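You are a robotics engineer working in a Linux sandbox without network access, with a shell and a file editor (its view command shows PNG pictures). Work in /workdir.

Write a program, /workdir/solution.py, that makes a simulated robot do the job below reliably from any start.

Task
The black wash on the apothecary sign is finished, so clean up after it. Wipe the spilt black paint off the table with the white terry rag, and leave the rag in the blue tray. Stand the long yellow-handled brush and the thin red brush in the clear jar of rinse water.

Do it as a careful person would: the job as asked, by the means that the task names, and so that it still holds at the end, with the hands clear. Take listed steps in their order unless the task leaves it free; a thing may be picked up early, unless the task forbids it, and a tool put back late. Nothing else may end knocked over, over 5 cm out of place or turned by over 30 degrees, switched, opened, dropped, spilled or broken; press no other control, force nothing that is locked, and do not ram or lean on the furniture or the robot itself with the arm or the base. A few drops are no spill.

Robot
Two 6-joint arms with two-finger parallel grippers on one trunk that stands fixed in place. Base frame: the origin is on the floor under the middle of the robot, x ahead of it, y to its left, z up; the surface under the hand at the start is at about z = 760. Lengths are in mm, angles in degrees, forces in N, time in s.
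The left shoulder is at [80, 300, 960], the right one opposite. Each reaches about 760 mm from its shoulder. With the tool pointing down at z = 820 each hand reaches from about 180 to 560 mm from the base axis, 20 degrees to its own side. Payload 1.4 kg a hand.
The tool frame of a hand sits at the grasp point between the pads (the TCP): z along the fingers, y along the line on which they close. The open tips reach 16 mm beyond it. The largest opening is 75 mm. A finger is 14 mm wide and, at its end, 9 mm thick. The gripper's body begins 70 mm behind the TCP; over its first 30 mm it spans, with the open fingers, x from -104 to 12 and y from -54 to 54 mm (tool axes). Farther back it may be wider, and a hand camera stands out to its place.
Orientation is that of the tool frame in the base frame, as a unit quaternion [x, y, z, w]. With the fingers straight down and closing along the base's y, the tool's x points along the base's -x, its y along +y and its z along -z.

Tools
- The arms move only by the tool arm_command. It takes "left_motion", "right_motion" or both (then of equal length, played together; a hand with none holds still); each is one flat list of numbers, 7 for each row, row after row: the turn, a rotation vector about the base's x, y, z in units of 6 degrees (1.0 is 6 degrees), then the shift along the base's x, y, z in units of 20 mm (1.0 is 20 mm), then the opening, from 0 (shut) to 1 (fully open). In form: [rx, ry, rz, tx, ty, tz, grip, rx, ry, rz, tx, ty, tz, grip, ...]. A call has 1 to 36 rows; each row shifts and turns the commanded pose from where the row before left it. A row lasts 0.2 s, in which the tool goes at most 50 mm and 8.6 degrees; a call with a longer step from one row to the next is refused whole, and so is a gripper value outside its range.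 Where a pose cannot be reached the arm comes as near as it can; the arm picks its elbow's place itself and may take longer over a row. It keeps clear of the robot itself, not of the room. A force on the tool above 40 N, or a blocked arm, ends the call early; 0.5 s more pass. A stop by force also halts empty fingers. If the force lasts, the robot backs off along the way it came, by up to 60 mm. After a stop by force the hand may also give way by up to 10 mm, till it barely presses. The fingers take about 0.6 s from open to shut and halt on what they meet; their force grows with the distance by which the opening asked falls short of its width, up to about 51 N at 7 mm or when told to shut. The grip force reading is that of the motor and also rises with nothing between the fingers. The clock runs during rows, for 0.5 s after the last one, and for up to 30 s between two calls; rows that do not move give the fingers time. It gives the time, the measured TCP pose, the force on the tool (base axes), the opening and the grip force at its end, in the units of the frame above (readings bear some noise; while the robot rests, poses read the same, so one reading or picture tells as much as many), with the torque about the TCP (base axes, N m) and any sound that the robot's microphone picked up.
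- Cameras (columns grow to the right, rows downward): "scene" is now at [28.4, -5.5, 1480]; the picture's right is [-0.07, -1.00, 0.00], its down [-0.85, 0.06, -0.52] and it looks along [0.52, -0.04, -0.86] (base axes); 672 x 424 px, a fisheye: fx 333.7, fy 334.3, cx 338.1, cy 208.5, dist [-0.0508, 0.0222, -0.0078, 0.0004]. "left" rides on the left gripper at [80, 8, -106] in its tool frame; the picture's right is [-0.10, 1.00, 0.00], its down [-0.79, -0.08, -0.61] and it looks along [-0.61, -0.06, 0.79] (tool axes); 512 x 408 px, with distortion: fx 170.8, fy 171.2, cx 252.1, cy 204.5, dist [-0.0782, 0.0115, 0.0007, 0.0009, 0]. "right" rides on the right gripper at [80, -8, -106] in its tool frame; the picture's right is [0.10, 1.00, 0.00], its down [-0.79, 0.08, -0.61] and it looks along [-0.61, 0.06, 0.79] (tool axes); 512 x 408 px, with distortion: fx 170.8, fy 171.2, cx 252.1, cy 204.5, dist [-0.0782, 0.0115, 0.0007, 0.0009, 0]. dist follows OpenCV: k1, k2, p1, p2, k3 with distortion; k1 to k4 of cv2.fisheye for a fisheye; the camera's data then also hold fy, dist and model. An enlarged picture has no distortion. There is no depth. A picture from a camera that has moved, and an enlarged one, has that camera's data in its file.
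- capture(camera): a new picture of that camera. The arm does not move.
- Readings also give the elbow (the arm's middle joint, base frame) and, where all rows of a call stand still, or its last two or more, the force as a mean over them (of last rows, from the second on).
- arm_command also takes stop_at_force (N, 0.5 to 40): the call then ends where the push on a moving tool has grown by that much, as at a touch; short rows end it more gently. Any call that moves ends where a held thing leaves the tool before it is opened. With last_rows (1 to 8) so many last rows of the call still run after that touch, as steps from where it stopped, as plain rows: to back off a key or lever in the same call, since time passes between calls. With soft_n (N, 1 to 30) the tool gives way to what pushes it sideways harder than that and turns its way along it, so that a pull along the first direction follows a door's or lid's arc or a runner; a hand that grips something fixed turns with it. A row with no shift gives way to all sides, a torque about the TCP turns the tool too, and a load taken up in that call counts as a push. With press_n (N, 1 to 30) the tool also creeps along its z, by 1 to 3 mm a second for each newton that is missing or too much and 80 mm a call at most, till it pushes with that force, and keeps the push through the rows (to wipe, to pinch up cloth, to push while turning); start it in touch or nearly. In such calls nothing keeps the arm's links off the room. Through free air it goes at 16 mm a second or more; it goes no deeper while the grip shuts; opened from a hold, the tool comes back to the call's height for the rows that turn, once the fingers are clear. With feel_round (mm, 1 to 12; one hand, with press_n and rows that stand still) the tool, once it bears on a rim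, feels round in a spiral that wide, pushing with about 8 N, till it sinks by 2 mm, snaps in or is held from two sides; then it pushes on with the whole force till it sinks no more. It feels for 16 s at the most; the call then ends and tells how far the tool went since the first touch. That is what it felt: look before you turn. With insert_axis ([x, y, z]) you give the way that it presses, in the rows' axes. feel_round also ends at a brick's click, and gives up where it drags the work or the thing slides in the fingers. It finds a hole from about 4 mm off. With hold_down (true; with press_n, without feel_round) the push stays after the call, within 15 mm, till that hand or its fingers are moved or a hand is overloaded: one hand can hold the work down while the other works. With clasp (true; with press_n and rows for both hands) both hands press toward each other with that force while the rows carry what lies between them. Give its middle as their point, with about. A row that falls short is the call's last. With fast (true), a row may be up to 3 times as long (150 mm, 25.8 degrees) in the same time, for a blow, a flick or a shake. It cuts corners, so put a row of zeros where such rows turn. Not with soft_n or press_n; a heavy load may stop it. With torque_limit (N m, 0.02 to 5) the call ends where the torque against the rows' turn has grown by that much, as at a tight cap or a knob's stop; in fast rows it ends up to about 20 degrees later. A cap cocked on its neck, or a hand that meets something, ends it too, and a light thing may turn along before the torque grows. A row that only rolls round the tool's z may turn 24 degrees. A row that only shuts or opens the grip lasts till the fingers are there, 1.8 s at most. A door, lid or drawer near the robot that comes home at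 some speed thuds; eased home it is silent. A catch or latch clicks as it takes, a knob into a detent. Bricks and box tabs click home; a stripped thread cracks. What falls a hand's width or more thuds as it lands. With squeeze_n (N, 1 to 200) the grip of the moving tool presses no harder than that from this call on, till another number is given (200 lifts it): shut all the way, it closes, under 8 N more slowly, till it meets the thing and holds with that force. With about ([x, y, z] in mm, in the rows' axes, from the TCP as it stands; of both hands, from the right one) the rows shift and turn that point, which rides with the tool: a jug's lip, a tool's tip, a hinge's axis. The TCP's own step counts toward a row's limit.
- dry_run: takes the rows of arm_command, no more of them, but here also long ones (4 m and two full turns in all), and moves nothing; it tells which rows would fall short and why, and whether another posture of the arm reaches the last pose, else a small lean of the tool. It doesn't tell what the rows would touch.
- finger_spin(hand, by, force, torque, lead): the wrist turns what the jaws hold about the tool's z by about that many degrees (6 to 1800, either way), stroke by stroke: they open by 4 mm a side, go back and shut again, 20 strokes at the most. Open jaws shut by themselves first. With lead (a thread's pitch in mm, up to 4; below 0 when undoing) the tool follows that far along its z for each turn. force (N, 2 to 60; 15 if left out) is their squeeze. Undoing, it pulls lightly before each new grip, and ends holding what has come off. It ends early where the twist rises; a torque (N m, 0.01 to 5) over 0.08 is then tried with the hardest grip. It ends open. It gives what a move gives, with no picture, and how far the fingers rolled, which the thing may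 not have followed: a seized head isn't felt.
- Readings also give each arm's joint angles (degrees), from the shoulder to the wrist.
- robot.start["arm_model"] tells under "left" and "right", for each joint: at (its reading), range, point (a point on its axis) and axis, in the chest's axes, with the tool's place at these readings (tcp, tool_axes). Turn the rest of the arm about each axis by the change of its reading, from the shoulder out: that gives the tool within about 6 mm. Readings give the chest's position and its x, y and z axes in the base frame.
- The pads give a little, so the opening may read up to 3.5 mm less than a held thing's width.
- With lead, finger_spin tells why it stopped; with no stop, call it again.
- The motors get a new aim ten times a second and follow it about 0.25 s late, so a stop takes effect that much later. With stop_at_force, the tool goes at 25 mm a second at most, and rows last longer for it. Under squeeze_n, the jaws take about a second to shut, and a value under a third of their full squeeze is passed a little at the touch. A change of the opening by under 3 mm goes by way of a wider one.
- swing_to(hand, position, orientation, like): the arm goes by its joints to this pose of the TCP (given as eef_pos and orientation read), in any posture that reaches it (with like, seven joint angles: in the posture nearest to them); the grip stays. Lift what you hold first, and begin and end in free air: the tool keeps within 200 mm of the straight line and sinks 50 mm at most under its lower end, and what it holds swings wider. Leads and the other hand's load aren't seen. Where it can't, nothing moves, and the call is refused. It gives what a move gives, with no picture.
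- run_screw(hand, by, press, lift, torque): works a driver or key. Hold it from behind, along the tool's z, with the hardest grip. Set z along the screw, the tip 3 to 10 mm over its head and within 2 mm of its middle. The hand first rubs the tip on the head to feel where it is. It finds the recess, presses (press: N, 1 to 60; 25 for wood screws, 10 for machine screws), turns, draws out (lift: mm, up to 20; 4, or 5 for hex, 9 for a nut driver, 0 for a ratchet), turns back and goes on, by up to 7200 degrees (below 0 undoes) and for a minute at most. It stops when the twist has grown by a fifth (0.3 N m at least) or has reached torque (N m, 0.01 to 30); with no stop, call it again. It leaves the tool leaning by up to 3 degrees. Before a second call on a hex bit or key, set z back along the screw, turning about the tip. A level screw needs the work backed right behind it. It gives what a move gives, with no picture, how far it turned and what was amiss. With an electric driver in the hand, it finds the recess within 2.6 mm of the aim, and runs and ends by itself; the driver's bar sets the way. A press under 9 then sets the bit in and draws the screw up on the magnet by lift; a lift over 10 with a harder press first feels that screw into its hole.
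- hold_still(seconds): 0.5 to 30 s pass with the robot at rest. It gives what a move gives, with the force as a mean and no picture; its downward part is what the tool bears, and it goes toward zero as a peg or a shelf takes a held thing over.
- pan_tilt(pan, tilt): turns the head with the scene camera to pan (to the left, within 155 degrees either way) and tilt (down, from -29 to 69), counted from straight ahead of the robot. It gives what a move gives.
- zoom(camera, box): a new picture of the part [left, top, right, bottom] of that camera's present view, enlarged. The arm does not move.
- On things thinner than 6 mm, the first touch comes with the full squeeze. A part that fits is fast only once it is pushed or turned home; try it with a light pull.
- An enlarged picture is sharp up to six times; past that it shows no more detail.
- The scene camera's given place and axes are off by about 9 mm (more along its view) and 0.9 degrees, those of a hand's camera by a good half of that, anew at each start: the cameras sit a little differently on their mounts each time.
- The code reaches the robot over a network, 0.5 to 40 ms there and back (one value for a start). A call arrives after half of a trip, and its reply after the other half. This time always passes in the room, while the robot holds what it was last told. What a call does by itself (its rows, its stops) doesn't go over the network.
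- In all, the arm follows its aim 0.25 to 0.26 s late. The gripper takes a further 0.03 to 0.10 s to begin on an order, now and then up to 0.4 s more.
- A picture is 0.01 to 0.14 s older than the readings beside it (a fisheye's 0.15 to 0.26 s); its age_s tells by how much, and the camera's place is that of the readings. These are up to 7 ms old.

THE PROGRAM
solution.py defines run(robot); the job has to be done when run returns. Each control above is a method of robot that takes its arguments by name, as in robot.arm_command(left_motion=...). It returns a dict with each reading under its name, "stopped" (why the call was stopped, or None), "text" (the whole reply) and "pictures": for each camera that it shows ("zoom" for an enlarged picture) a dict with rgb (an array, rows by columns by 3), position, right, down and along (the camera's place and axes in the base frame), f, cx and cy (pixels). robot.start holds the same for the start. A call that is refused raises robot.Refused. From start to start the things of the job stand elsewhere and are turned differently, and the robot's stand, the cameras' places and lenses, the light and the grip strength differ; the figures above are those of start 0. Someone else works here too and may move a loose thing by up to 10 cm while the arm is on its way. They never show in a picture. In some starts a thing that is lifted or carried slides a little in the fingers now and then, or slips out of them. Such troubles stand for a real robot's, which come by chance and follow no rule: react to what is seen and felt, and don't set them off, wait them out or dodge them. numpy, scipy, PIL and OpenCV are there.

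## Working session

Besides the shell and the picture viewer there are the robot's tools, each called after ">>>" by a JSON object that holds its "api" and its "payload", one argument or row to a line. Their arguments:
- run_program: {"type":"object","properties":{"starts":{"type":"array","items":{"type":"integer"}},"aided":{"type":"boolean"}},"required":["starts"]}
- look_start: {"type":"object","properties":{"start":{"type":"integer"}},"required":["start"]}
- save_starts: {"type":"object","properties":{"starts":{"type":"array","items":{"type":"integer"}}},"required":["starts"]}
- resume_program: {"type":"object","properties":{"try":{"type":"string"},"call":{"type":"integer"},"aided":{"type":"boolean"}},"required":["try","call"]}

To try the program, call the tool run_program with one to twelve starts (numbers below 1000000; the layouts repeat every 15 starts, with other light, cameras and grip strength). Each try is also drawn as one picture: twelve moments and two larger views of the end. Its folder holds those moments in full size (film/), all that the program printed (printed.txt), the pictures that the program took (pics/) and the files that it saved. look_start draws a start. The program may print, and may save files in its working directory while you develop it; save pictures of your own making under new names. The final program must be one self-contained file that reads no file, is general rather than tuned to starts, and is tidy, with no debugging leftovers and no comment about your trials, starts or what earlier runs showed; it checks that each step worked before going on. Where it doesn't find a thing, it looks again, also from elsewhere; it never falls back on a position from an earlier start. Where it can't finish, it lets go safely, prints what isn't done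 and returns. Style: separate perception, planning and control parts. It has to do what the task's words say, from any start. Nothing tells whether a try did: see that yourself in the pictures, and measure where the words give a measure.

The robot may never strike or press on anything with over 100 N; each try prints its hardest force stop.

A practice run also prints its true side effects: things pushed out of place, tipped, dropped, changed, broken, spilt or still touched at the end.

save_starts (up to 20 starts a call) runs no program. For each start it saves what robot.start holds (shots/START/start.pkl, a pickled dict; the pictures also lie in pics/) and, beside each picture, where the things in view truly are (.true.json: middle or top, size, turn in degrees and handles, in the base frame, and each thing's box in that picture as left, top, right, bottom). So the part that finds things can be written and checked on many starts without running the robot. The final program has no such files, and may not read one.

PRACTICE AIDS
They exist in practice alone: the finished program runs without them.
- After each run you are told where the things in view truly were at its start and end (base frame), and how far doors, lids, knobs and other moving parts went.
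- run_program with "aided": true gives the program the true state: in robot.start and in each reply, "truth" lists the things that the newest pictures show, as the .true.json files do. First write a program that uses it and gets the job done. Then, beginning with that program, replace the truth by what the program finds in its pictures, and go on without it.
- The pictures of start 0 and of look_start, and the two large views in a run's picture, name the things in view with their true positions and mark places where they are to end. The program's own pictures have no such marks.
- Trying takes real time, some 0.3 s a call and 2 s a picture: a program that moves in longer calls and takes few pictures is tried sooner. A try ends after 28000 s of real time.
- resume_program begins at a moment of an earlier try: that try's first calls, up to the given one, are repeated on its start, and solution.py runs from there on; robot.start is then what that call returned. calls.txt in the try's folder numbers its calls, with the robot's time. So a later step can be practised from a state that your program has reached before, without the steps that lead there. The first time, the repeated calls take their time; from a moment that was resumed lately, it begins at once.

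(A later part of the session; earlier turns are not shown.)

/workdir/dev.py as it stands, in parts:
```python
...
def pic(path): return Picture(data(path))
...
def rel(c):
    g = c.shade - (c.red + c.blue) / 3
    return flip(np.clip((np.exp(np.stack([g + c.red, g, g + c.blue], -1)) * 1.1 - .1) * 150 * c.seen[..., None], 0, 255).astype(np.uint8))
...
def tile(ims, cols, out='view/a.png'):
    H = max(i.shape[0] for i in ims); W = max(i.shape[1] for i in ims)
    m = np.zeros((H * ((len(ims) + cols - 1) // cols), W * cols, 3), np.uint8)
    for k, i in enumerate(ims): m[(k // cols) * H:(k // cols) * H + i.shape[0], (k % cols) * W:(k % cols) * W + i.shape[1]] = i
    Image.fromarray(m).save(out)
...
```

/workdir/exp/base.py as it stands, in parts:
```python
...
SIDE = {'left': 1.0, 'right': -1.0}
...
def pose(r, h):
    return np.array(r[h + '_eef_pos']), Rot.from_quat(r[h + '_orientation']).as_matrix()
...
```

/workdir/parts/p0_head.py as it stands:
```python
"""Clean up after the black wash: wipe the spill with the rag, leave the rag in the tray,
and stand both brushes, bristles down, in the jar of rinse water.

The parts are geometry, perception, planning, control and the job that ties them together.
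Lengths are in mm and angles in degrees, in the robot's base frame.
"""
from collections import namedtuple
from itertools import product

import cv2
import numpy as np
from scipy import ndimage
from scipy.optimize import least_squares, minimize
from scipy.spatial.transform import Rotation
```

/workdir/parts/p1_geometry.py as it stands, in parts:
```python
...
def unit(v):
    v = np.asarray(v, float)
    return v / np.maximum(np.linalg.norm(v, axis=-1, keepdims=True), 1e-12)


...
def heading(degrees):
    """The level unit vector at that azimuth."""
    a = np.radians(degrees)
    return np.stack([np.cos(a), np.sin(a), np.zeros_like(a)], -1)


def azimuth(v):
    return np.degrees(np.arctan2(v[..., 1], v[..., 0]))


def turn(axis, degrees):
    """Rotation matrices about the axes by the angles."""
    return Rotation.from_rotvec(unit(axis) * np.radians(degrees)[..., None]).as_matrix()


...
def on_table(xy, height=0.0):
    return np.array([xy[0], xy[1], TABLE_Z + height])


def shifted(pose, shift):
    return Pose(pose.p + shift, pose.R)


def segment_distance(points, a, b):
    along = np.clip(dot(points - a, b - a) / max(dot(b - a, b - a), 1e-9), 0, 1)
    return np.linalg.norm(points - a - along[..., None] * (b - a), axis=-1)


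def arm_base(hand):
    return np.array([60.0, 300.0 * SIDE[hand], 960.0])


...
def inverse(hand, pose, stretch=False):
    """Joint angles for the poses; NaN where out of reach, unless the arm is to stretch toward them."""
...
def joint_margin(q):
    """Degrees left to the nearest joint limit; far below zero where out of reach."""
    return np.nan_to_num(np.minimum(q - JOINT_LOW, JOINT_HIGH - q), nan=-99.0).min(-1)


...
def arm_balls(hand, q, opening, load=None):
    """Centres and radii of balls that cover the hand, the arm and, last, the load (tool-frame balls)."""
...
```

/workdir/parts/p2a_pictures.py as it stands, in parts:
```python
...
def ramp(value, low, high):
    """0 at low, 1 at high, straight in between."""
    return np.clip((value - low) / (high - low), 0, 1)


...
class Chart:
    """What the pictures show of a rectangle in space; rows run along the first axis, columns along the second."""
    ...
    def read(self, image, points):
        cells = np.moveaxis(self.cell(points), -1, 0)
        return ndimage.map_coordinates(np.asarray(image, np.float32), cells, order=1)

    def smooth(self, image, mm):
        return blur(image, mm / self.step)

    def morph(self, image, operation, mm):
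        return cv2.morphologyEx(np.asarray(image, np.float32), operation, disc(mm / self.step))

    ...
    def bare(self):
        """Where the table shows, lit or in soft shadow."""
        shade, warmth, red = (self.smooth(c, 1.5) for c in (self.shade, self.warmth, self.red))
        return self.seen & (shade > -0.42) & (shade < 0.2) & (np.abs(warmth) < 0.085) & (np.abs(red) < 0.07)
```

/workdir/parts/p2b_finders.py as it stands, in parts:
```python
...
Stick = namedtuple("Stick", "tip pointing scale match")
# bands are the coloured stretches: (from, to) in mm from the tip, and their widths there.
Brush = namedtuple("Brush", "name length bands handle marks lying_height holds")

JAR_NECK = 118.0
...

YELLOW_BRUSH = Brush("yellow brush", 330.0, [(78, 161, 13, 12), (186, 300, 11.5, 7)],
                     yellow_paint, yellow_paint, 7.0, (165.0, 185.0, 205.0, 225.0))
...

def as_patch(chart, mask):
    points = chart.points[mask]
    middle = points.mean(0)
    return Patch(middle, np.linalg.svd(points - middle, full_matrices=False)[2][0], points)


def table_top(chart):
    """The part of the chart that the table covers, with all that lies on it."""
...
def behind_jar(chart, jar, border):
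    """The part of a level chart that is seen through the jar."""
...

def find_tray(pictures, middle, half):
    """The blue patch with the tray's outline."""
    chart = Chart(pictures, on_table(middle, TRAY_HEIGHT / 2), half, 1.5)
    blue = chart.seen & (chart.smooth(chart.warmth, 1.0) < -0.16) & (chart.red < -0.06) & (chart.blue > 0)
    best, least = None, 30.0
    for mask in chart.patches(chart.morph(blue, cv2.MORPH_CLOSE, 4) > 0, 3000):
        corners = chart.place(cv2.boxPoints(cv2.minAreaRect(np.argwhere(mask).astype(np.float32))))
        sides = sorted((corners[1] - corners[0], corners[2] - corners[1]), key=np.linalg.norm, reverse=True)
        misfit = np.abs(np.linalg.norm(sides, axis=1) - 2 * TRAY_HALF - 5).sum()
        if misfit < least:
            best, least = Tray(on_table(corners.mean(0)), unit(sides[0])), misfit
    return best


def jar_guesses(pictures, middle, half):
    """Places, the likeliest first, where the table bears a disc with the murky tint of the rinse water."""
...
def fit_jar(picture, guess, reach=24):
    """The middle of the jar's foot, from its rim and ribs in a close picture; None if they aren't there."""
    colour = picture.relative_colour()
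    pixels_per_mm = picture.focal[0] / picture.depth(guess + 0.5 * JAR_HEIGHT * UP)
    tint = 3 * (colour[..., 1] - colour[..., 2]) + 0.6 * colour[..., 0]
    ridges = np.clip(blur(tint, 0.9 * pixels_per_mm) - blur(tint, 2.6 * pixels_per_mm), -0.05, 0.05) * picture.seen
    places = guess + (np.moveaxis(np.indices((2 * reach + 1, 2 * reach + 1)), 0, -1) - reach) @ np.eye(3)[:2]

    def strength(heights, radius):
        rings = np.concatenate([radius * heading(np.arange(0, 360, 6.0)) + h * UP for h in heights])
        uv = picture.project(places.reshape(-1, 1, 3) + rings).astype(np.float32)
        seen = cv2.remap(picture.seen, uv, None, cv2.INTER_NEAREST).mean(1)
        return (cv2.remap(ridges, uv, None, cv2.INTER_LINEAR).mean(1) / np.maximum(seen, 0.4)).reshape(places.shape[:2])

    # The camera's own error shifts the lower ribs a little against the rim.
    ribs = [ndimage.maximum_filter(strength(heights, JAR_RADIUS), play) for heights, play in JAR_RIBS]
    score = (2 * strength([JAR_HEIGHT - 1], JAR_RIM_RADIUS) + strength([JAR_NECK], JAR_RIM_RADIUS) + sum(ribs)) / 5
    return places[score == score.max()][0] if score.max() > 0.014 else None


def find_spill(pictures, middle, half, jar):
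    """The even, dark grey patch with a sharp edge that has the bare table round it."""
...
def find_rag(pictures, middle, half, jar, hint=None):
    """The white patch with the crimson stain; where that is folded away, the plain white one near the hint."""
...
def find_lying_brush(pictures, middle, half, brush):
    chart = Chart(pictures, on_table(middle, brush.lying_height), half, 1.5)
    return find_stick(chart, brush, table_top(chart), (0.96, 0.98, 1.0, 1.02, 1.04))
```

```bash
cd /workdir && sed -i 's/if score.max() > 0.014 else None/if score.max() > 0.012 else None/' parts/p2b_finders.py && cat exp/e4.py && cut -c1-150 runs/008_start0/printed.txt | head -90
```

```text
def run(robot):
    L = Arm(robot, 'left'); Rr = Arm(robot, 'right')
    robot.pan_tilt(pan=0, tilt=57)
    log = []
    cam = np.array([31, 0, 1482.])
    p = np.array([400, 60, 1050.]); v = unit(p - cam)
    for k, g in enumerate((1.0, 0.3)):
        z = unit(np.cross([0,0,1.], v)) * -1
        R = orient(z, -v) if k == 0 else orient(z, np.cross(z, v))
        if ik('left', p, R) is None or abs(ik('left', p, R)[5]) > 118: R = R @ rot([0, 0, 1], 180)
        print(ik('left', p, R))
        L.grip = g; L.go(p, R)
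        zoom_at(robot, p - 80 * z, 90); log.append(pose(L.r, 'left'))
    L.go([400, 250, 900], tilted(0, 0))
    for A, pts in ((L, [([300, 150], 0, 0), ([480, 200], 15, 0), ([480, 200], 15, 90), ([520, 0], 30, 0)]), (Rr, [([450, -450], 0, 60), ([300, -450], 0, -60), ([560, -480], 20, 0)])):
        for xy, tilt, roll in pts:
            az = np.degrees(np.arctan2(xy[1] - 300 * SIDE[A.h], xy[0] - 60))
            R = tilted(az, tilt, roll); A.grip = 0.5
            A.go(np.array(xy + [830.]) - 16 * R[:, 2], R)
            robot.capture(camera=A.h)
            A.lin([0, 0, -45], 'near')
            for i in range(5): A.lin([0, 0, -10], 'step')
            zoom_at(robot, xy + [780], 45)
            A.lin([0, 0, 100], 'up')
        A.go([400, 330 * SIDE[A.h], 900], tilted(0, 0))
    pickle.dump(log, open('log.pkl', 'wb'))
[-11.5  10.9 126.7 -47.6 -69.2 -49.1]
5.8 go cmd [ 400.   60. 1050.] err [ 3.3  0.5 -4.4] [0.  0.5 0.8] tipz 1045.6 F [3.8, 0.1, -1.1] w 75.1 0.0 None []
[-15.8  -1.6 139.2 -47.6 -65.   40.9]
9.7 go cmd [ 400.   60. 1050.] err [ 2.4  0.  -1. ] [ 0.   0.6 -0.1] tipz 1049.0 F [3.5, -0.1, 1.7] w 21.8 0.0 None []
15.7 go cmd [400. 250. 900.] err [-1.6 -0.7  2.2] [-0.5 -0.6 -0.3] tipz 886.2 F [-7.9, -0.4, -0.8] w 21.8 0.0 None []
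17.4 go cmd [300. 150. 846.] err [-0.3 -0.5 -1.3] [-0.1  0.5  0.8] tipz 828.7 F [5.9, -2.3, -0.3] w 36.9 0.1 None []
18.3 near cmd [300. 150. 801.] err [ 3.  -1.8  3.8] [-0.9 -0.6  0.6] tipz 788.8 F [-1.1, -0.1, 2.2] w 36.9 0.1 None []
19.1 step cmd [300. 150. 791.] err [ 2.6 -1.9  3.7] [-0.7 -0.4  0.6] tipz 778.7 F [-1.2, 0.6, 2.1] w 36.9 0.0 None []
19.8 step cmd [300. 150. 781.] err [ 1.3 -2.   3.9] [-0.7 -0.4  0.4] tipz 768.9 F [-2.3, 1.9, 1.9] w 36.9 0.0 None []
20.5 step cmd [300. 150. 771.] err [ 2.1 -1.8  3.8] [-0.7 -0.5  0.5] tipz 758.8 F [-1.6, 0.0, 4.6] w 36.9 0.0 None []
21.2 step cmd [300. 150. 761.] err [ 2.4 -2.1 13. ] [-0.7 -0.5  0.5] tipz 758.0 F [-0.6, -0.4, 7.7] w 36.9 0.0 None []
21.9 step cmd [300. 150. 751.] err [ 2.7 -1.9 22.2] [-0.6 -0.5  0.6] tipz 757.2 F [-3.9, 2.4, 13.5] w 37.0 0.0 None []
23.2 up cmd [300. 150. 851.] err [-3.2  1.4 -2.3] [0.1 0.8 0.4] tipz 832.7 F [1.2, -0.8, -2.2] w 37.1 0.1 None []
25.1 go cmd [476.  201.  845.5] err [-2.2 -0.4  4.6] [ 0.  -0.5 -0.3] tipz 834.7 F [-8.6, 1.7, -0.3] w 37.1 0.0 None []
26.1 near cmd [476.  201.  800.5] err [ 1.4 -0.6  6.9] [-0.2 -1.  -0.3] tipz 792.0 F [-0.8, -0.6, 3.0] w 37.1 0.0 None []
26.8 step cmd [476.  201.  790.5] err [ 1.4 -0.4  6. ] [-0.2 -0.9 -0.3] tipz 781.1 F [-2.2, 0.4, 2.8] w 37.1 0.1 None []
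27.5 step cmd [476.  201.  780.5] err [ 1.2 -0.5  6.1] [-0.2 -0.9 -0.3] tipz 771.2 F [-0.6, -0.3, 1.4] w 37.1 0.0 None []
28.2 step cmd [476.  201.  770.5] err [ 2.5 -1.1  8.9] [-0.2 -1.  -0.3] tipz 764.0 F [-3.2, 0.2, 5.0] w 37.1 0.0 None []
28.9 step cmd [476.  201.  760.5] err [ 2.2 -0.7 18.3] [-0.2 -1.  -0.2] tipz 763.4 F [-1.2, 0.1, 7.8] w 37.1 0.2 None []
29.6 step cmd [476.  201.  750.5] err [ 2.5 -1.1 27.2] [-0.2 -1.  -0.2] tipz 762.3 F [-4.4, 1.4, 13.9] w 37.1 0.0 None []
31.0 up cmd [476.  201.  850.5] err [-1.8 -0.4 -5.3] [ 0.2  0.4 -0.3] tipz 829.7 F [2.9, -0.4, -2.2] w 37.2 0.1 None []
34.7 go cmd [476.  201.  845.5] err [-1.4  2.7 -3.5] [-0.2  0.8  0.7] tipz 826.5 F [3.5, -1.3, -0.7] w 37.2 0.0 None []
35.6 near cmd [476.  201.  800.5] err [3.6 0.3 5.9] [-0.5 -0.5  0.7] tipz 791.0 F [-0.6, 0.1, 2.5] w 37.2 0.1 None []
36.4 step cmd [476.  201.  790.5] err [2.4 0.7 5.1] [-0.5 -0.3  0.6] tipz 780.2 F [0.1, 0.5, 2.9] w 37.2 0.1 None []
37.1 step cmd [476.  201.  780.5] err [2.6 0.6 5.9] [-0.5 -0.5  0.7] tipz 771.0 F [-0.2, 1.7, 3.3] w 37.2 0.3 None []
37.8 step cmd [476.  201.  770.5] err [ 2.7  0.2 14.8] [-0.1 -0.6  0.6] tipz 769.9 F [-1.5, 1.1, 6.6] w 36.9 0.1 None []
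38.5 step cmd [476.  201.  760.5] err [ 2.7  0.7 23.8] [-0.1 -0.6  0.6] tipz 768.9 F [-4.3, 0.5, 12.7] w 37.0 0.7 None []
39.2 step cmd [476.  201.  750.5] err [ 2.9  1.  33.1] [ 0.9 -1.   0.7] tipz 768.2 F [-7.0, 0.6, 19.3] w 37.0 0.7 None []
40.5 up cmd [476.  201.  850.5] err [-2.2  0.3 -4.7] [0.5 0.6 0.3] tipz 830.3 F [0.7, -1.1, -1.7] w 37.1 0.1 None []
43.6 go cmd [513.3   4.4 843.9] err [0.8 3.9 3.3] [-0.  -0.4  0. ] tipz 833.4 F [-7.7, 5.9, 0.2] w 37.1 0.1 None []
44.6 near cmd [513.3   4.4 798.9] err [2.6 0.5 9.6] [-0.4 -0.8  0.1] tipz 794.8 F [1.3, 0.0, 2.1] w 37.1 0.1 None []
45.3 step cmd [513.3   4.4 788.9] err [2.8 0.9 8.5] [-0.4 -0.8  0.1] tipz 783.7 F [2.9, -1.2, 2.2] w 37.1 0.1 None []
46.0 step cmd [513.3   4.4 778.9] err [3.5 0.1 9.4] [-0.4 -0.8  0.1] tipz 774.6 F [3.5, -1.4, 0.6] w 37.1 0.0 None []
46.7 step cmd [513.3   4.4 768.9] err [ 3.5 -0.2 17. ] [-0.6 -0.9  0.1] tipz 772.2 F [-0.1, -0.3, 6.1] w 37.1 0.0 None []
47.4 step cmd [513.3   4.4 758.9] err [ 3.4  0.  26. ] [-0.6 -0.9  0.1] tipz 771.2 F [-2.3, 2.7, 8.7] w 37.0 0.0 None []
48.1 step cmd [513.3   4.4 748.9] err [ 4.   0.2 35.1] [-0.6 -0.9  0.1] tipz 770.3 F [-1.0, 2.1, 12.1] w 37.0 0.1 None []
49.5 up cmd [513.3   4.4 848.9] err [ 0.2  3.5 -8.5] [0.3 0.3 0.1] tipz 826.5 F [0.5, 0.6, -3.5] w 37.1 0.0 None []
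52.8 go cmd [400. 330. 900.] err [ 0.8 -0.8 -2.5] [-0.   0.2 -0. ] tipz 881.5 F [6.8, 0.4, 0.2] w 37.1 0.0 None []
56.1 go cmd [ 450. -450.  846.] err [-0.3  0.5 -2.8] [0.  0.7 0.3] tipz 827.2 F [-0.8, 0.8, -1.3] w 38.1 0.1 None []
57.1 near cmd [ 450. -450.  801.] err [ 2.6 -1.   7.3] [-0.5 -0.4  0.3] tipz 792.3 F [-3.4, 2.1, 1.9] w 38.1 0.1 None []
57.8 step cmd [ 450. -450.  791.] err [ 2.  -0.5  6.5] [-0.5 -0.4  0.3] tipz 781.5 F [-3.3, 1.2, 0.3] w 38.1 0.1 None []
58.5 step cmd [ 450. -450.  781.] err [ 2.8 -0.6  5.4] [-0.5 -0.4  0.1] tipz 770.4 F [-2.9, 1.6, 2.5] w 38.1 0.0 None []
59.2 step cmd [ 450. -450.  771.] err [ 3.2 -1.3  6.5] [-0.5 -0.4  0.1] tipz 761.5 F [1.5, -0.2, 1.0] w 38.1 0.0 None []
59.9 step cmd [ 450. -450.  761.] err [ 3.4 -0.7 13.6] [-0.5 -0.4  0.1] tipz 758.6 F [1.9, -0.8, 5.9] w 38.1 0.3 None []
60.6 step cmd [ 450. -450.  751.] err [ 3.5 -0.4 23.3] [-0.4 -0.5  0.2] tipz 758.3 F [-5.3, 1.5, 8.3] w 38.3 0.5 None []
62.0 up cmd [ 450. -450.  851.] err [-1.9  2.3 -6.4] [0.3 0.8 0.1] tipz 828.6 F [0.1, 0.5, -2.6] w 38.2 0.1 None []
66.5 go cmd [ 300. -450.  846.] err [-0.7 -1.2 -0.9] [ 0.1  0.4 -0.3] tipz 829.1 F [4.2, -3.9, -0.3] w 38.2 0.0 None []
67.4 near cmd [ 300. -450.  801.] err [ 1.9 -2.   3.2] [-0.2 -0.5 -0.3] tipz 788.2 F [0.5, -2.3, 2.2] w 38.2 0.0 None []
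68.1 step cmd [ 300. -450.  791.] err [ 1.8 -2.1  3.9] [-0.3 -0.4 -0.3] tipz 778.9 F [0.6, -1.1, 2.4] w 38.2 0.1 None []
68.8 step cmd [ 300. -450.  781.] err [ 1.1 -2.   4.2] [-0.1 -0.4 -0.3] tipz 769.2 F [-0.7, -1.6, 1.9] w 38.2 0.1 None []
69.5 step cmd [ 300. -450.  771.] err [ 1.3 -1.7  6. ] [-0.3 -0.4 -0.2] tipz 761.0 F [-0.9, 0.7, 4.0] w 38.2 0.1 None []
70.2 step cmd [ 300. -450.  761.] err [ 1.3 -1.9 15.7] [-0.3 -0.4 -0.2] tipz 760.7 F [-2.7, 0.6, 11.9] w 38.1 1.0 None []
70.9 step cmd [ 300. -450.  751.] err [ 1.4 -2.1 25.5] [-0.6 -0.  -0.2] tipz 760.5 F [-3.4, 1.6, 20.9] w 38.1 0.3 None []
72.3 up cmd [ 300. -450.  851.] err [-2.8 -0.6 -3.1] [-0.2  0.7 -0.1] tipz 831.9 F [0.2, 1.7, -1.7] w 37.9 0.1 None []
74.8 go cmd [ 554.9 -478.1  845. ] err [-3.9 -1.5  6. ] [-0.   0.   0.1] tipz 836.0 F [-11.8, 4.0, -2.1] w 37.9 0.2 None []
75.7 near cmd [ 554.9 -478.1  800. ] err [ 0.  -3.2  8. ] [-0.3 -0.8  0.1] tipz 793.0 F [-6.8, 2.7, 1.3] w 37.9 0.0 None []
76.4 step cmd [ 554.9 -478.1  790. ] err [ 1.3 -3.2  8.8] [-0.3 -0.8  0.1] tipz 783.8 F [-0.2, -0.7, 0.5] w 37.9 0.1 None []
77.2 step cmd [ 554.9 -478.1  780. ] err [ 1.3 -2.7  8.5] [-0.3 -0.8  0.1] tipz 773.5 F [2.0, -0.5, 1.7] w 37.9 0.0 None []
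77.9 step cmd [ 554.9 -478.1  770. ] err [ 1.6 -3.1  8.7] [-0.3 -0.8  0.1] tipz 763.7 F [-1.5, -0.4, 1.5] w 37.9 0.0 None []
78.6 step cmd [ 554.9 -478.1  760. ] err [ 2.2 -2.5 13.6] [-0.3 -0.9  0.1] tipz 758.7 F [-4.0, 1.2, 4.0] w 37.9 0.0 None []
79.3 step cmd [ 554.9 -478.1  750. ] err [ 2.2 -2.6 23.3] [-0.3 -0.9  0.1] tipz 758.4 F [-0.4, 0.0, 8.2] w 38.0 0.1 None []
80.7 up cmd [ 554.9 -478.1  850. ] err [-2.4 -0.7 -7.9] [0.2 0.6 0.1] tipz 827.0 F [-6.0, 2.0, -3.3] w 38.0 0.0 None []
82.8 go cmd [ 400. -330.  900.] err [ 2.2 -2.6 -2.6] [ 0.1  0.1 -0.5] tipz 881.4 F [2.7, -1.5, -0.3] w 38.0 0.1 None []
```

```bash
cd /workdir && cat exp/e2.py exp/e3.py; cut -c1-190 runs/006_start0/printed.txt | head -40; cut -c1-190 runs/007_start0/printed.txt | head -40
```

```text
def run(robot):
    L = Arm(robot, 'left')
    robot.pan_tilt(pan=0, tilt=57)
    R = tilted(-19, 32); tip = np.array([595, 112, 760.])
    L.grip = 0.8
    L.go(tip - 16 * R[:, 2] + [0, 0, 70], R)
    zoom_at(robot, [595, 112, 780], 55); robot.capture(camera='left')
    L.lin([0, 0, -80], 'touch', mm=5, stop_at_force=8)
    zoom_at(robot, [595, 112, 780]); robot.capture(camera='left')
    L.set(0.0)
    zoom_at(robot, [595, 112, 780])
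    L.lin([0, 0, 120], 'lift')
    r = zoom_at(robot, [595, 112, 820], 55); print(tr(r, 'terry rag')); robot.capture(camera='left')
    R = tilted(-37, 20); tip = np.array([452, 0, 760.])
    L.go(tip - 16 * R[:, 2] + [0, 0, 120], R)
    r = zoom_at(robot, [452, 0, 820], 55); print(tr(r, 'terry rag'))
    L.lin([0, 0, -80], 'down')
    L.lin([0, 0, -50], 'touch', mm=5, stop_at_force=8)
    r = zoom_at(robot, [452, 0, 780], 55); print(tr(r, 'terry rag'))
    L.lin([0, 0, 120], 'lift')
    L.lin([0, 150, 0], 'aside')
    r = zoom_at(robot, [452, 0, 780], 55); print(tr(r, 'terry rag'))
def run(robot):
    L = Arm(robot, 'left')
    R = tilted(-37, 20); L.cmd = (np.array([452.1, 148.7, 916.5]), L.cmd[1])
    r = zoom_at(robot, [452, 0, 760], 35)
    for k in range(3):
        L.go(np.array([455, 45, 860.]), R)
        L.lin([0, 0, -60], 'down')
        L.lin([0, 0, -30], 'press', mm=8)
        L.lin([0, -90, 0], 'wipe', mm=10)
        zoom_at(robot, [452, 0, 780], 55)
        L.lin([0, 90, 0], 'wipe', mm=10)
        zoom_at(robot, [452, 0, 780], 55)
        L.lin([0, 0, 130], 'lift')
        L.lin([0, 120, 0], 'aside')
        r = zoom_at(robot, [452, 0, 760], 35); print(tr(r, 'terry rag'))
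        if k == 1: break
    robot.hold_still(seconds=10)
    r = zoom_at(robot, [452, 0, 760], 35)
3.7 go cmd [587.  114.8 843.6] err [0.3 3.2 2.6] [-0.1 -0.2  0.3] tipz 832.7 F [-8.4, 3.3, 1.2] w 60.1 0.0 None []
7.8 touch cmd [587.  114.8 763.6] err [12.4 -1.9 29. ] [-1.1 -3.   0.1] tipz 779.5 F [0.4, -0.1, 0.5] w 60.1 0.0 stopped in row 16 (left hand): the force on the tool changed by as much as wa
10.4 grip cmd [599.4 112.9 792.6] err [ 1.5 -0.6  0.2] [-0.2 -0.4  0.1] tipz 779.8 F [0.2, -0.3, 0.2] w 7.6 29.2 None []
11.9 lift cmd [599.4 112.9 912.6] err [ -2.8   1.  -15.8] [0.6 1.7 0.1] tipz 883.4 F [0.2, -0.1, -3.4] w 7.6 28.1 None []
[{'name': 'terry rag', 'centre': [609.0, 120.0, 853.0], 'corners': [[657.0, 111.0, 876.0], [570.0, 173.0, 850.0], [557.0, 133.0, 801.0], [628.0, 62.0, 845.0]], 'top_z': 897.0}]
14.0 go cmd [447.6   3.3 895. ] err [-2.9  1.5 -9.9] [0.9 1.3 0.7] tipz 869.9 F [6.8, -5.1, -0.8] w 7.5 28.7 None []
[{'name': 'terry rag', 'centre': [453.0, 18.0, 843.0], 'corners': [[498.0, -12.0, 857.0], [428.0, 76.0, 839.0], [398.0, 52.0, 805.0], [454.0, -39.0, 823.0]], 'top_z': 894.0}]
15.3 down cmd [447.6   3.3 815. ] err [ 0.2 -2.   4.3] [-0.2 -0.2  0.8] tipz 804.3 F [3.9, -2.9, 1.1] w 7.5 28.5 None []
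17.9 touch cmd [447.6   3.3 765. ] err [ 4.5 -4.6 31.5] [-0.8 -1.1  1.3] tipz 781.6 F [5.2, -3.4, -0.5] w 7.5 28.9 stopped in row 10 (left hand): the force on the tool changed by as much as 
[{'name': 'terry rag', 'centre': [460.0, 11.0, 772.0], 'corners': [[509.0, -4.0, 781.0], [468.0, 59.0, 765.0], [397.0, 8.0, 763.0], [459.0, -44.0, 764.0]], 'top_z': 805.0}]
19.4 lift cmd [452.1  -1.3 916.5] err [ -1.8   2.5 -14. ] [0.8 1.  0.1] tipz 887.5 F [-4.0, 1.9, -3.1] w 7.5 28.3 None []
21.1 aside cmd [452.1 148.7 916.5] err [-1.1  2.2 -7.5] [0.8 0.8 0.5] tipz 894.0 F [9.0, -5.3, 0.8] w 7.5 28.8 None []
[{'name': 'terry rag', 'centre': [456.0, 154.0, 867.0], 'corners': [[505.0, 137.0, 883.0], [417.0, 205.0, 863.0], [400.0, 172.0, 823.0], [464.0, 104.0, 843.0]], 'top_z': 918.0}]
22.5 go cmd [455.  45. 860.] err [-0.6  2.8 -0.5] [-0.6 -0.7  0. ] tipz 844.6 F [-5.8, 4.1, -0.2] w 7.5 28.8 None []
23.8 down cmd [455.  45. 800.] err [ 4.  -0.9  3.4] [-1.2 -1.5 -0.2] tipz 788.6 F [-5.2, 2.5, 1.6] w 7.5 28.7 None []
25.2 press cmd [455.  45. 770.] err [ 7.9 -3.3 21. ] [-1.9 -2.4 -0.1] tipz 776.3 F [-4.2, 1.3, 9.8] w 7.5 28.5 None []
27.5 wipe cmd [455. -45. 770.] err [16.   7.9 22.2] [-0.7 -3.8  0.7] tipz 777.5 F [-4.2, 6.2, 5.5] w 7.5 28.9 None []
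29.8 wipe cmd [455.  45. 770.] err [ 19.2 -31.3  22.3] [-6.6 -5.6 -1.2] tipz 778.2 F [3.0, -6.4, 5.3] w 7.5 28.4 None []
31.6 lift cmd [455.  45. 900.] err [ -3.   -0.  -13.5] [-0.5  0.7 -0.2] tipz 871.4 F [-2.7, 1.5, -3.3] w 7.5 29.0 None []
33.1 aside cmd [455. 165. 900.] err [-1.   1.6 -8.8] [-0.   0.2 -0.1] tipz 876.2 F [4.8, -2.1, 0.8] w 7.6 28.8 None []
[{'name': 'terry rag', 'centre': [459.0, 170.0, 850.0], 'corners': [[508.0, 161.0, 863.0], [424.0, 222.0, 842.0], [408.0, 193.0, 803.0], [470.0, 122.0, 824.0]], 'top_z': 901.0}]
34.6 go cmd [455.  45. 860.] err [-1.   3.6 -1.2] [-0.8 -0.4 -0.4] tipz 843.8 F [-6.8, 4.9, -0.2] w 7.6 29.0 None []
35.7 down cmd [455.  45. 800.] err [3.6 0.1 4.3] [-1.3 -1.2 -0.4] tipz 789.4 F [0.0, 0.5, 1.7] w 7.5 28.4 None []
37.0 press cmd [455.  45. 770.] err [ 6.6 -2.2 21.1] [-1.7 -2.  -0.4] tipz 776.3 F [-2.4, 2.4, 9.2] w 7.5 28.5 None []
39.4 wipe cmd [455. -45. 770.] err [16.   7.7 21.2] [-0.8 -3.7  0.5] tipz 776.5 F [-6.7, 8.7, 6.9] w 7.5 28.3 None []
41.7 wipe cmd [455.  45. 770.] err [ 19.  -28.5  22.1] [-6.4 -5.5 -1.1] tipz 778.0 F [3.8, -5.1, 5.1] w 7.6 28.9 None []
43.5 lift cmd [455.  45. 900.] err [ -4.8   1.9 -13.7] [-0.3  0.7 -0.2] tipz 871.2 F [-0.2, -0.4, -2.7] w 7.6 28.8 None []
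45.0 aside cmd [455. 165. 900.] err [-0.9  2.2 -9.6] [-0.   0.2 -0.1] tipz 875.4 F [5.5, -1.7, 0.4] w 7.6 29.0 None []
[{'name': 'terry rag', 'centre': [459.0, 171.0, 849.0], 'corners': [[509.0, 164.0, 862.0], [423.0, 223.0, 842.0], [409.0, 194.0, 802.0], [472.0, 124.0, 822.0]], 'top_z': 900.0}]
```

```bash
cd /workdir && cat > parts/p3_planning.py <<'EOF'
# ======================================================================================
# Planning: hand poses and routes that keep clear of what is on the table
# ======================================================================================

CLUTTER_HEIGHT = 45.0
BRUSH_OPENING, RAG_OPENING, RELEASE_OPENING = 40.0, 66.0, 36.0
RAG_LOAD = np.array([[0.0, 0.0, 45.0, 55.0]])
ENTRY_HEIGHT = JAR_HEIGHT + 35.0

# The hand goes to hover first, and from there in a straight line to pose.
Move = namedtuple("Move", "hand hover pose cost")
NO_MOVE = Move(None, None, None, np.inf)


def parked(hand):
    return np.array([85.0 * SIDE[hand], 10.0, 100.0, 62.0, 0.0, 0.0])


def combinations(*choices):
    """One array for each list of choices, which together run through all their combinations."""
    return [np.array(column, float) for column in zip(*product(*choices))]


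def shortfall(value, least, wanted):
    """A cost that is 0 from the wanted value up, 1 at the least one, and endless below."""
    return np.where(value < least, np.inf, ramp(value, wanted, least) ** 2)


def cheapest(hand, hover, pose, cost):
    i = np.argmin(cost)
    return Move(hand, Pose(hover.p[i], hover.R[i]), Pose(pose.p[i], pose.R[i]), cost[i])


def brush_load(brush, held):
    """Balls along a brush that is given in the tool frame."""
    centres = held.tip - np.arange(0, brush.length + 1, 15.0)[:, None] * held.pointing
    return np.c_[centres, np.full(len(centres), 8.0)]


class Table:
    """What is known of the table and the things on it, and how far balls in space are from them."""

    def __init__(self):
        self.eye = self.ground = self.jar = self.tray = self.spill = self.rag = None
        self.lying, self.standing = {}, {}

    def jar_gap(self, centres, radii):
        if self.jar is None:
            return np.full(centres.shape[:-1], np.inf)
        beside = np.linalg.norm(centres[..., :2] - self.jar[:2], axis=-1) - JAR_RADIUS
        above = centres[..., 2] - TABLE_Z - JAR_HEIGHT
        return np.hypot(np.maximum(beside, 0), np.maximum(above, 0)) + np.minimum(np.maximum(beside, above), 0) - radii

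    def brush_gap(self, centres, radii):
        gaps = [segment_distance(centres, *ends(brush, stick)) - 7 for brush, stick in self.standing.items()]
        return np.min(gaps + [np.full(centres.shape[:-1], np.inf)], axis=0) - radii

    def clutter_gap(self, centres, radii):
        beside = 0.0 if self.ground is None else self.ground.chart.read(self.ground.room, centres)
        return np.hypot(beside, np.maximum(centres[..., 2] - TABLE_Z - CLUTTER_HEIGHT, 0)) - radii

    def overhang(self, points):
        """How far the points are from lying well over the table."""
        return np.maximum(50 - self.ground.chart.read(self.ground.inland, points), 0)

    def sight_gap(self, centres, radii, points):
        return np.min([segment_distance(centres, self.eye, point) - radii for point in points], axis=0)


def body_gap(hand, centres, radii):
    """The distance to the robot's own shoulder plate, its mast and the other arm's shoulder."""
    plate = np.linalg.norm(np.maximum(np.abs(centres - [0, 0, 900]) - [145, 405, 25], 0), axis=-1)
    plate = np.where(np.linalg.norm(centres - arm_base(hand), axis=-1) < 130, np.inf, plate)
    mast = segment_distance(centres, 900 * UP, 1500 * UP) - 50
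    other = arm_base(hand) * [1, -1, 1]
    shoulder = segment_distance(centres, other, other + 260 * UP) - 70
    return np.minimum(plate, np.minimum(mast, shoulder)) - radii


def pose_cost(table, hand, poses, opening, load=None, touching=False, at_jar=False, sight=()):
    """How awkward each of the poses is; endless where the arm can't take it or would strike something."""
    q = inverse(hand, poses)
    cost = shortfall(joint_margin(q), 0, 16)
    usable = np.isfinite(cost)
    if not usable.any():
        return cost
    centres, radii = arm_balls(hand, q[usable], opening)
    height = (centres[..., 2] - TABLE_Z - radii)[:, FINGER_BALLS if touching else 0:]
    penalty = shortfall(height.min(1), 8, 35) + shortfall(body_gap(hand, centres, radii).min(1), 5, 40)
    penalty += 2 * shortfall(table.jar_gap(centres, radii).min(1), *((6, 25) if at_jar else (14, 50)))
    penalty += 2 * shortfall(table.brush_gap(centres, radii).min(1), 6, 45)
    penalty += 1.5 * ramp(table.clutter_gap(centres, radii).min(1), 25, -10) ** 2
    if len(sight):
        penalty += 3 * ramp(table.sight_gap(centres, radii, sight).min(1), 35, -10) ** 2
    if load is not None:
        centres, radii = (part[..., -len(load):, :] if part.ndim > 1 else part[-len(load):]
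                          for part in arm_balls(hand, q[usable], opening, load))
        penalty += 2 * shortfall(table.brush_gap(centres, radii).min(1), -4, 25)
        if not at_jar:
            penalty += shortfall(table.jar_gap(centres, radii).min(1), -8, 20)
    cost[usable] += penalty
    return cost


def plan_route(table, hand, start, goal, opening, load):
    """Corners in joint space between which the arm and its load stay clear; None if there are none."""

    def balls_and_gap(q):
        centres, radii = arm_balls(hand, q, opening, load)
        gaps = [table.jar_gap(centres, radii), table.brush_gap(centres, radii), body_gap(hand, centres, radii),
                centres[..., 2] - TABLE_Z - CLUTTER_HEIGHT - radii]
        return centres, np.min(gaps, axis=0).min(-1)

    end_balls, end_gaps = balls_and_gap(np.array([start, goal]))

    def judge(routes):
        share = np.linspace(0, 1, 24)[:, None]
        q = (routes[:, :-1, None] * (1 - share) + routes[:, 1:, None] * share).reshape(len(routes), -1, 6)
        centres, gap = balls_and_gap(q)
        wanted = np.full(gap.shape, 40.0)
        for balls, end_gap in zip(end_balls, end_gaps):
            wanted = np.minimum(wanted, end_gap - 2 + 0.25 * np.linalg.norm(centres - balls, axis=-1).max(-1))
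        cost = np.linalg.norm(np.diff(centres, axis=1), axis=-1).max(-1).sum(1)
        if load is not None:
            cost += 10 * table.overhang(centres[:, :, -len(load):].mean(2)).mean(1)
        lack = np.maximum(wanted - gap, 0).max(1)
        best = np.argmin(cost + 60 * lack)
        return routes[best], lack[best]

    best, lack = judge(np.array([[start, goal]]))
    random = np.random.default_rng(0)
    for corners, spread in ((1, 8), (1, 20), (2, 15), (2, 30), (2, 50)):
        if lack < 3:
            break
        share = np.sort(random.uniform(0, 1, (200, corners, 1)), axis=1)
        between = start + share * (goal - start) + random.normal(0, spread, (200, corners, 6))
        routes = np.concatenate([np.tile(start, (200, 1, 1)), np.clip(between, JOINT_LOW + 4, JOINT_HIGH - 4),
                                 np.tile(goal, (200, 1, 1))], axis=1)
        best, lack = min((best, lack), judge(routes), key=lambda judged: judged[1])
    return best if lack < 22 else None


def plan_wait(table, hand, q, opening, load, sight):
    """Joint angles at which the arm keeps its load over the table but hides none of the points."""
    base, raised = combinations(np.arange(-70, 71, 7), (0, 8, 16, 24))
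    options = np.tile(q, (len(base), 1))
    options[:, 0], options[:, 1] = base, q[1] - raised
    centres, radii = arm_balls(hand, options, opening, load)
    gap = np.min([table.jar_gap(centres, radii), table.brush_gap(centres, radii), body_gap(hand, centres, radii),
                  centres[..., 2] - TABLE_Z - CLUTTER_HEIGHT - radii], axis=0).min(-1)
    cost = 4 * ramp(gap, 35, -30) + 3 * ramp(table.sight_gap(centres, radii, sight).min(1), 70, -30) ** 2
    cost += table.overhang(centres[:, -len(load):].mean(1)) / 25 + np.abs(options - q).sum(1) / 300
    return options[np.argmin(cost)]


def hand_down(facing, tilt, side=0.0):
    """Orientations with the fingers down, tipped toward the level direction facing and then about it."""
    z = -UP * np.cos(np.radians(tilt))[..., None] + facing * np.sin(np.radians(tilt))[..., None]
    y = np.cross(UP, facing) + 0 * z
    return turn(facing + 0 * z, side + 0 * tilt) @ np.stack([np.cross(y, z), y, z], -1)


def fingertips_at(points, R):
    return Pose(points - FINGER_TIP * R[..., 2], R)


def backed_off(poses, distance):
    return Pose(poses.p - distance * poses.R[..., 2], poses.R)


def plan_pinch(table, hand):
    """Where to pinch the rag: near its middle, the fingers closing along its length."""
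    rag = table.rag
    half_turn, twist, tilt, nearer = combinations((90, 270), np.arange(-45, 46, 7.5), np.arange(-20, 46, 3), (0, 12, 24))
    R = hand_down(heading(azimuth(rag.axis) + half_turn + twist), tilt)
    across = np.cross(UP, rag.axis)
    across *= np.sign(dot(across, arm_base(hand) - rag.middle))
    poses = fingertips_at(rag.middle + nearer[:, None] * across + 6 * UP, R)
    hovers = backed_off(poses, 110)
    cost = (twist / 30) ** 2 + (tilt / 60) ** 2 + (nearer / 22) ** 2
    cost += pose_cost(table, hand, poses, RAG_OPENING, touching=True) + pose_cost(table, hand, hovers, RAG_OPENING) / 2
    return cheapest(hand, hovers, poses, cost)


def plan_wipe(table, hand, stain, crosswise):
    """A Move onto the stain, and the corners of the strokes that cover it, as shifts from there."""
    facing, tilt = combinations(np.arange(-180, 180, 10), np.arange(0, 46, 4))
    R = hand_down(heading(facing), tilt)
    offsets = stain.points - stain.middle
    best, best_strokes = NO_MOVE, None
    for way in heading(np.arange(0, 180, 22.5)):
        across = np.cross(UP, way)
        length = min(np.abs(offsets @ way).max() + 14, 60)
        width = min(np.abs(offsets @ across).max() - 8, 40)
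        lanes = np.linspace(-width, width, int(np.ceil(width / 11)) + 1) if width > 4 else [0.0]
        strokes = np.array([sign * length * way + lane * across for lane in lanes for sign in (-1, 1, -1)])
        places = stain.middle + np.array([strokes[0], strokes[1], strokes[-2], strokes[-1]])
        cost = (tilt / 50) ** 2 + sum(pose_cost(table, hand, fingertips_at(place + 10 * UP + 0 * R[..., 2], R), 10.0,
                                                RAG_LOAD, touching=True) for place in places) / 2
        cost += 2 * np.mean(ramp(table.ground.chart.read(table.ground.room, places), 70, 0) ** 2)
        if crosswise is not None:
            cost += 0.7 * abs(dot(way, crosswise))
        poses = fingertips_at(stain.middle + 10 * UP + 0 * R[..., 2], R)
        hovers = backed_off(shifted(poses, 30 * UP), 80)
        move = cheapest(hand, hovers, poses, cost + pose_cost(table, hand, hovers, 10.0, RAG_LOAD) / 2)
        if move.cost < best.cost:
            best, best_strokes = move, strokes
    return best, best_strokes


def plan_stow(table, hand, shift):
    """Where to set the rag down in the tray, its halves falling along the tray's length."""
    half_turn, twist, tilt = combinations((90, 270), np.arange(-90, 90, 7.5), np.arange(-20, 46, 3))
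    R = hand_down(heading(azimuth(table.tray.axis) + half_turn + twist), tilt)
    poses = fingertips_at(table.tray.middle + shift + 22 * UP + 0 * R[..., 2], R)
    hovers = shifted(poses, 105 * UP)
    cost = 1.5 * np.sin(np.radians(twist)) ** 2 + (tilt / 40) ** 2
    cost += pose_cost(table, hand, poses, RAG_OPENING, touching=True) + pose_cost(table, hand, hovers, 10.0, RAG_LOAD)
    return cheapest(hand, hovers, poses, cost)


def plan_grasp(table, hand, brush, stick, hold, flip, tilt):
    """How to take a lying brush so far from its tip, the fingers tipped toward the bristles."""
    side = np.linspace(-brush.side_tilt, brush.side_tilt, 9)
    R = hand_down(flip * stick.pointing, np.full(len(side), flip * tilt), side)
    place = stick.tip - hold * stick.pointing
    poses = fingertips_at(place + (place[2] - TABLE_Z) / -R[:, 2, 2:] * R[..., 2], R)
    hovers = backed_off(poses, 55)
    cost = 1.5 * (side / brush.side_tilt) ** 2 + pose_cost(table, hand, poses, BRUSH_OPENING, touching=True)
    return cheapest(hand, hovers, poses, cost + pose_cost(table, hand, hovers, BRUSH_OPENING) / 2)


def plan_stand(table, hand, brush, held, lean_toward):
    """How to lower a brush, given in the tool frame, through the jar's mouth to its floor."""
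    spin, lean, veer, drop = combinations(np.arange(0, 360, 12), (8, 14), (-90, -45, 0, 45, 90, 180), brush.drops)
    way = heading(spin + veer)
    pointing = -UP * np.cos(np.radians(lean))[:, None] - way * np.sin(np.radians(lean))[:, None]

    def frame(first, second):
        second = unit(second - dot(first, second)[..., None] * first)
        return np.stack([first, second, np.cross(first, second)], -1)

    R = frame(pointing, heading(spin)) @ frame(held.pointing, UP).T
    foot = table.jar + (JAR_FLOOR + drop)[:, None] * UP - way * (55 * np.tan(np.radians(lean)))[:, None]
    poses = Pose(foot - R @ held.tip, R)
    hovers = Pose(table.jar + ENTRY_HEIGHT * UP - R @ held.tip, R)
    sight = [table.jar + (ENTRY_HEIGHT + height) * UP for height in (0, 60)]
    load = brush_load(brush, held)
    cost = (drop / 25) ** 2 + (veer / 150) ** 2 + 0.2 * (lean / 14) ** 2
    if lean_toward is not None:
        cost += 1.2 * (1 - way @ lean_toward)
    cost += pose_cost(table, hand, poses, RELEASE_OPENING, load, at_jar=True)
    cost += pose_cost(table, hand, hovers, 10.0, load, at_jar=True, sight=sight)
    cost += pose_cost(table, hand, plan_withdrawal(poses), RELEASE_OPENING, at_jar=True) / 2
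    return cheapest(hand, hovers, poses, cost)


def plan_withdrawal(poses):
    return shifted(backed_off(poses, 65), 20 * UP)


def in_tool_frame(stick, pose):
    return stick._replace(tip=(stick.tip - pose.p) @ pose.R, pointing=stick.pointing @ pose.R)


def in_base_frame(held, pose):
    return held._replace(tip=pose.p + pose.R @ held.tip, pointing=pose.R @ held.pointing)


def plan_brush(table, brush, stick, lean_toward):
    """The grasp of a lying brush from which it is easiest to stand it in the jar."""
    best = NO_MOVE
    for hand, hold, (flip, tilts) in product(HANDS, brush.holds, brush.tilts.items()):
        for tilt in tilts:
            grasp = plan_grasp(table, hand, brush, stick, hold, flip, tilt)
            cost = grasp.cost + (tilt / 45) ** 2 + ((hold - brush.holds[0]) / 60) ** 2
            if cost < best.cost:
                cost += plan_stand(table, hand, brush, in_tool_frame(stick, grasp.pose), lean_toward).cost
                best = min(best, grasp._replace(cost=cost), key=lambda move: move.cost)
    return best


EOF
python3 - <<'EOF'
s=open('/workdir/parts/p2b_finders.py').read()
s=s.replace('''# bands are the coloured stretches: (from, to) in mm from the tip, and their widths there.
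Brush = namedtuple("Brush", "name length bands handle marks lying_height holds")
''','''# room is the distance to the nearest clutter, and inland that to the table's edge.
Ground = namedtuple("Ground", "chart room inland")
''')
a=s.index('YELLOW_BRUSH = '); b=s.index('def as_patch')
s=s[:a]+'''@dataclass(eq=False)
class Brush:
    name: str
    length: float
    lying_height: float
    bands: list  # the coloured stretches: from and to in mm from the tip, and their widths there
    handle: callable  # how much a colour is that of the handle
    marks: callable  # how much it is that of any band
    holds: tuple  # distances from the tip at which to hold it, the best first
    tilts: dict  # how far the fingers may tip toward the bristles, with the camera behind (1) or before them (-1)
    side_tilt: float  # how far they may tip across the brush
    drops: tuple  # heights over the jar's floor at which to let go


YELLOW_BRUSH = Brush("yellow brush", 330.0, 7.0, [(78, 161, 13, 12), (186, 300, 11.5, 7)], yellow_paint, yellow_paint,
                     (185, 165, 205, 225), {1: (0, 12, 24, 36), -1: (0, 12, 24)}, 18.0, (0,))
RED_BRUSH = Brush("red brush", 180.0, 3.0, [(1, 15, 6, 6), (49, 180, 6, 6)], red_paint, red_paint_or_bristles,
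                  (145, 130), {1: (0, 10, 20), -1: (0, 10, 20)}, 10.0, (5, 20))


def ends(brush, stick):
    return np.array([stick.tip, stick.tip - brush.length * stick.pointing])


'''+s[b:]
s=s.replace('''def find_tray(''','''def map_ground(pictures, middle, half, jar):
    chart = Chart(pictures, on_table(middle), half, 3.0)
    top = table_top(chart)
    clutter = top & chart.seen & ~chart.bare() & ~behind_jar(chart, jar, 3)
    clutter &= chart.smooth(chart.shade, 2) + 10 * np.abs(chart.smooth(chart.warmth, 2)) > -9
    clutter = chart.morph(chart.morph(clutter, cv2.MORPH_OPEN, 9), cv2.MORPH_CLOSE, 9) > 0
    return Ground(chart, *(ndimage.distance_transform_edt(mask) * chart.step for mask in (~clutter, top)))


def find_tray(''')
open('/workdir/parts/p2b_finders.py','w').write(s)
s=open('/workdir/parts/p0_head.py').read()
s=s.replace("from itertools","from dataclasses import dataclass\nfrom itertools").replace("from scipy.optimize import least_squares, minimize\n","")
open('/workdir/parts/p0_head.py','w').write(s)
s=open('/workdir/parts/p2a_pictures.py').read()
s=s.replace("cells, order=1)","cells, order=1, mode=\"nearest\")")
open('/workdir/parts/p2a_pictures.py','w').write(s)
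EOF
cat > t11.py <<'EOF'
exec(open('dev.py').read())
import pickle
M,H=[470,30],[350,680]
def table_of(i):
    fs=sorted(glob.glob(f'runs/009_start{i}/pics/*_zoom.png'))
    P=[pic(f) for f in fs[:2]]; t=Table(); t.eye=P[0].eye
    t.tray=find_tray(P,M,H); t.jar=fit_jar(pic(fs[2]),jar_guesses(P,M,H)[0])
    t.spill=find_spill(P,M,H,t.jar); t.rag=find_rag(P,M,H,t.jar)
    t.lying={b:find_lying_brush(P,M,H,b) for b in (YELLOW_BRUSH,RED_BRUSH)}
    t.ground=map_ground(P,M,H,t.jar)
    return t
if __name__=='__main__':
    ims=[]
    for i in (1,3,5,9,12,13):
        t=table_of(i); im=rel(t.ground.chart); r=flip(t.ground.room); im[r==0]=im[r==0]//2+np.array([120,0,0],np.uint8); im[flip(t.ground.inland)==0]//=3
        ims.append(cv2.resize(im,None,fx=1.6,fy=1.6))
    tile(ims,2)
EOF
python3 t11.py
```

```text
(no output)
```

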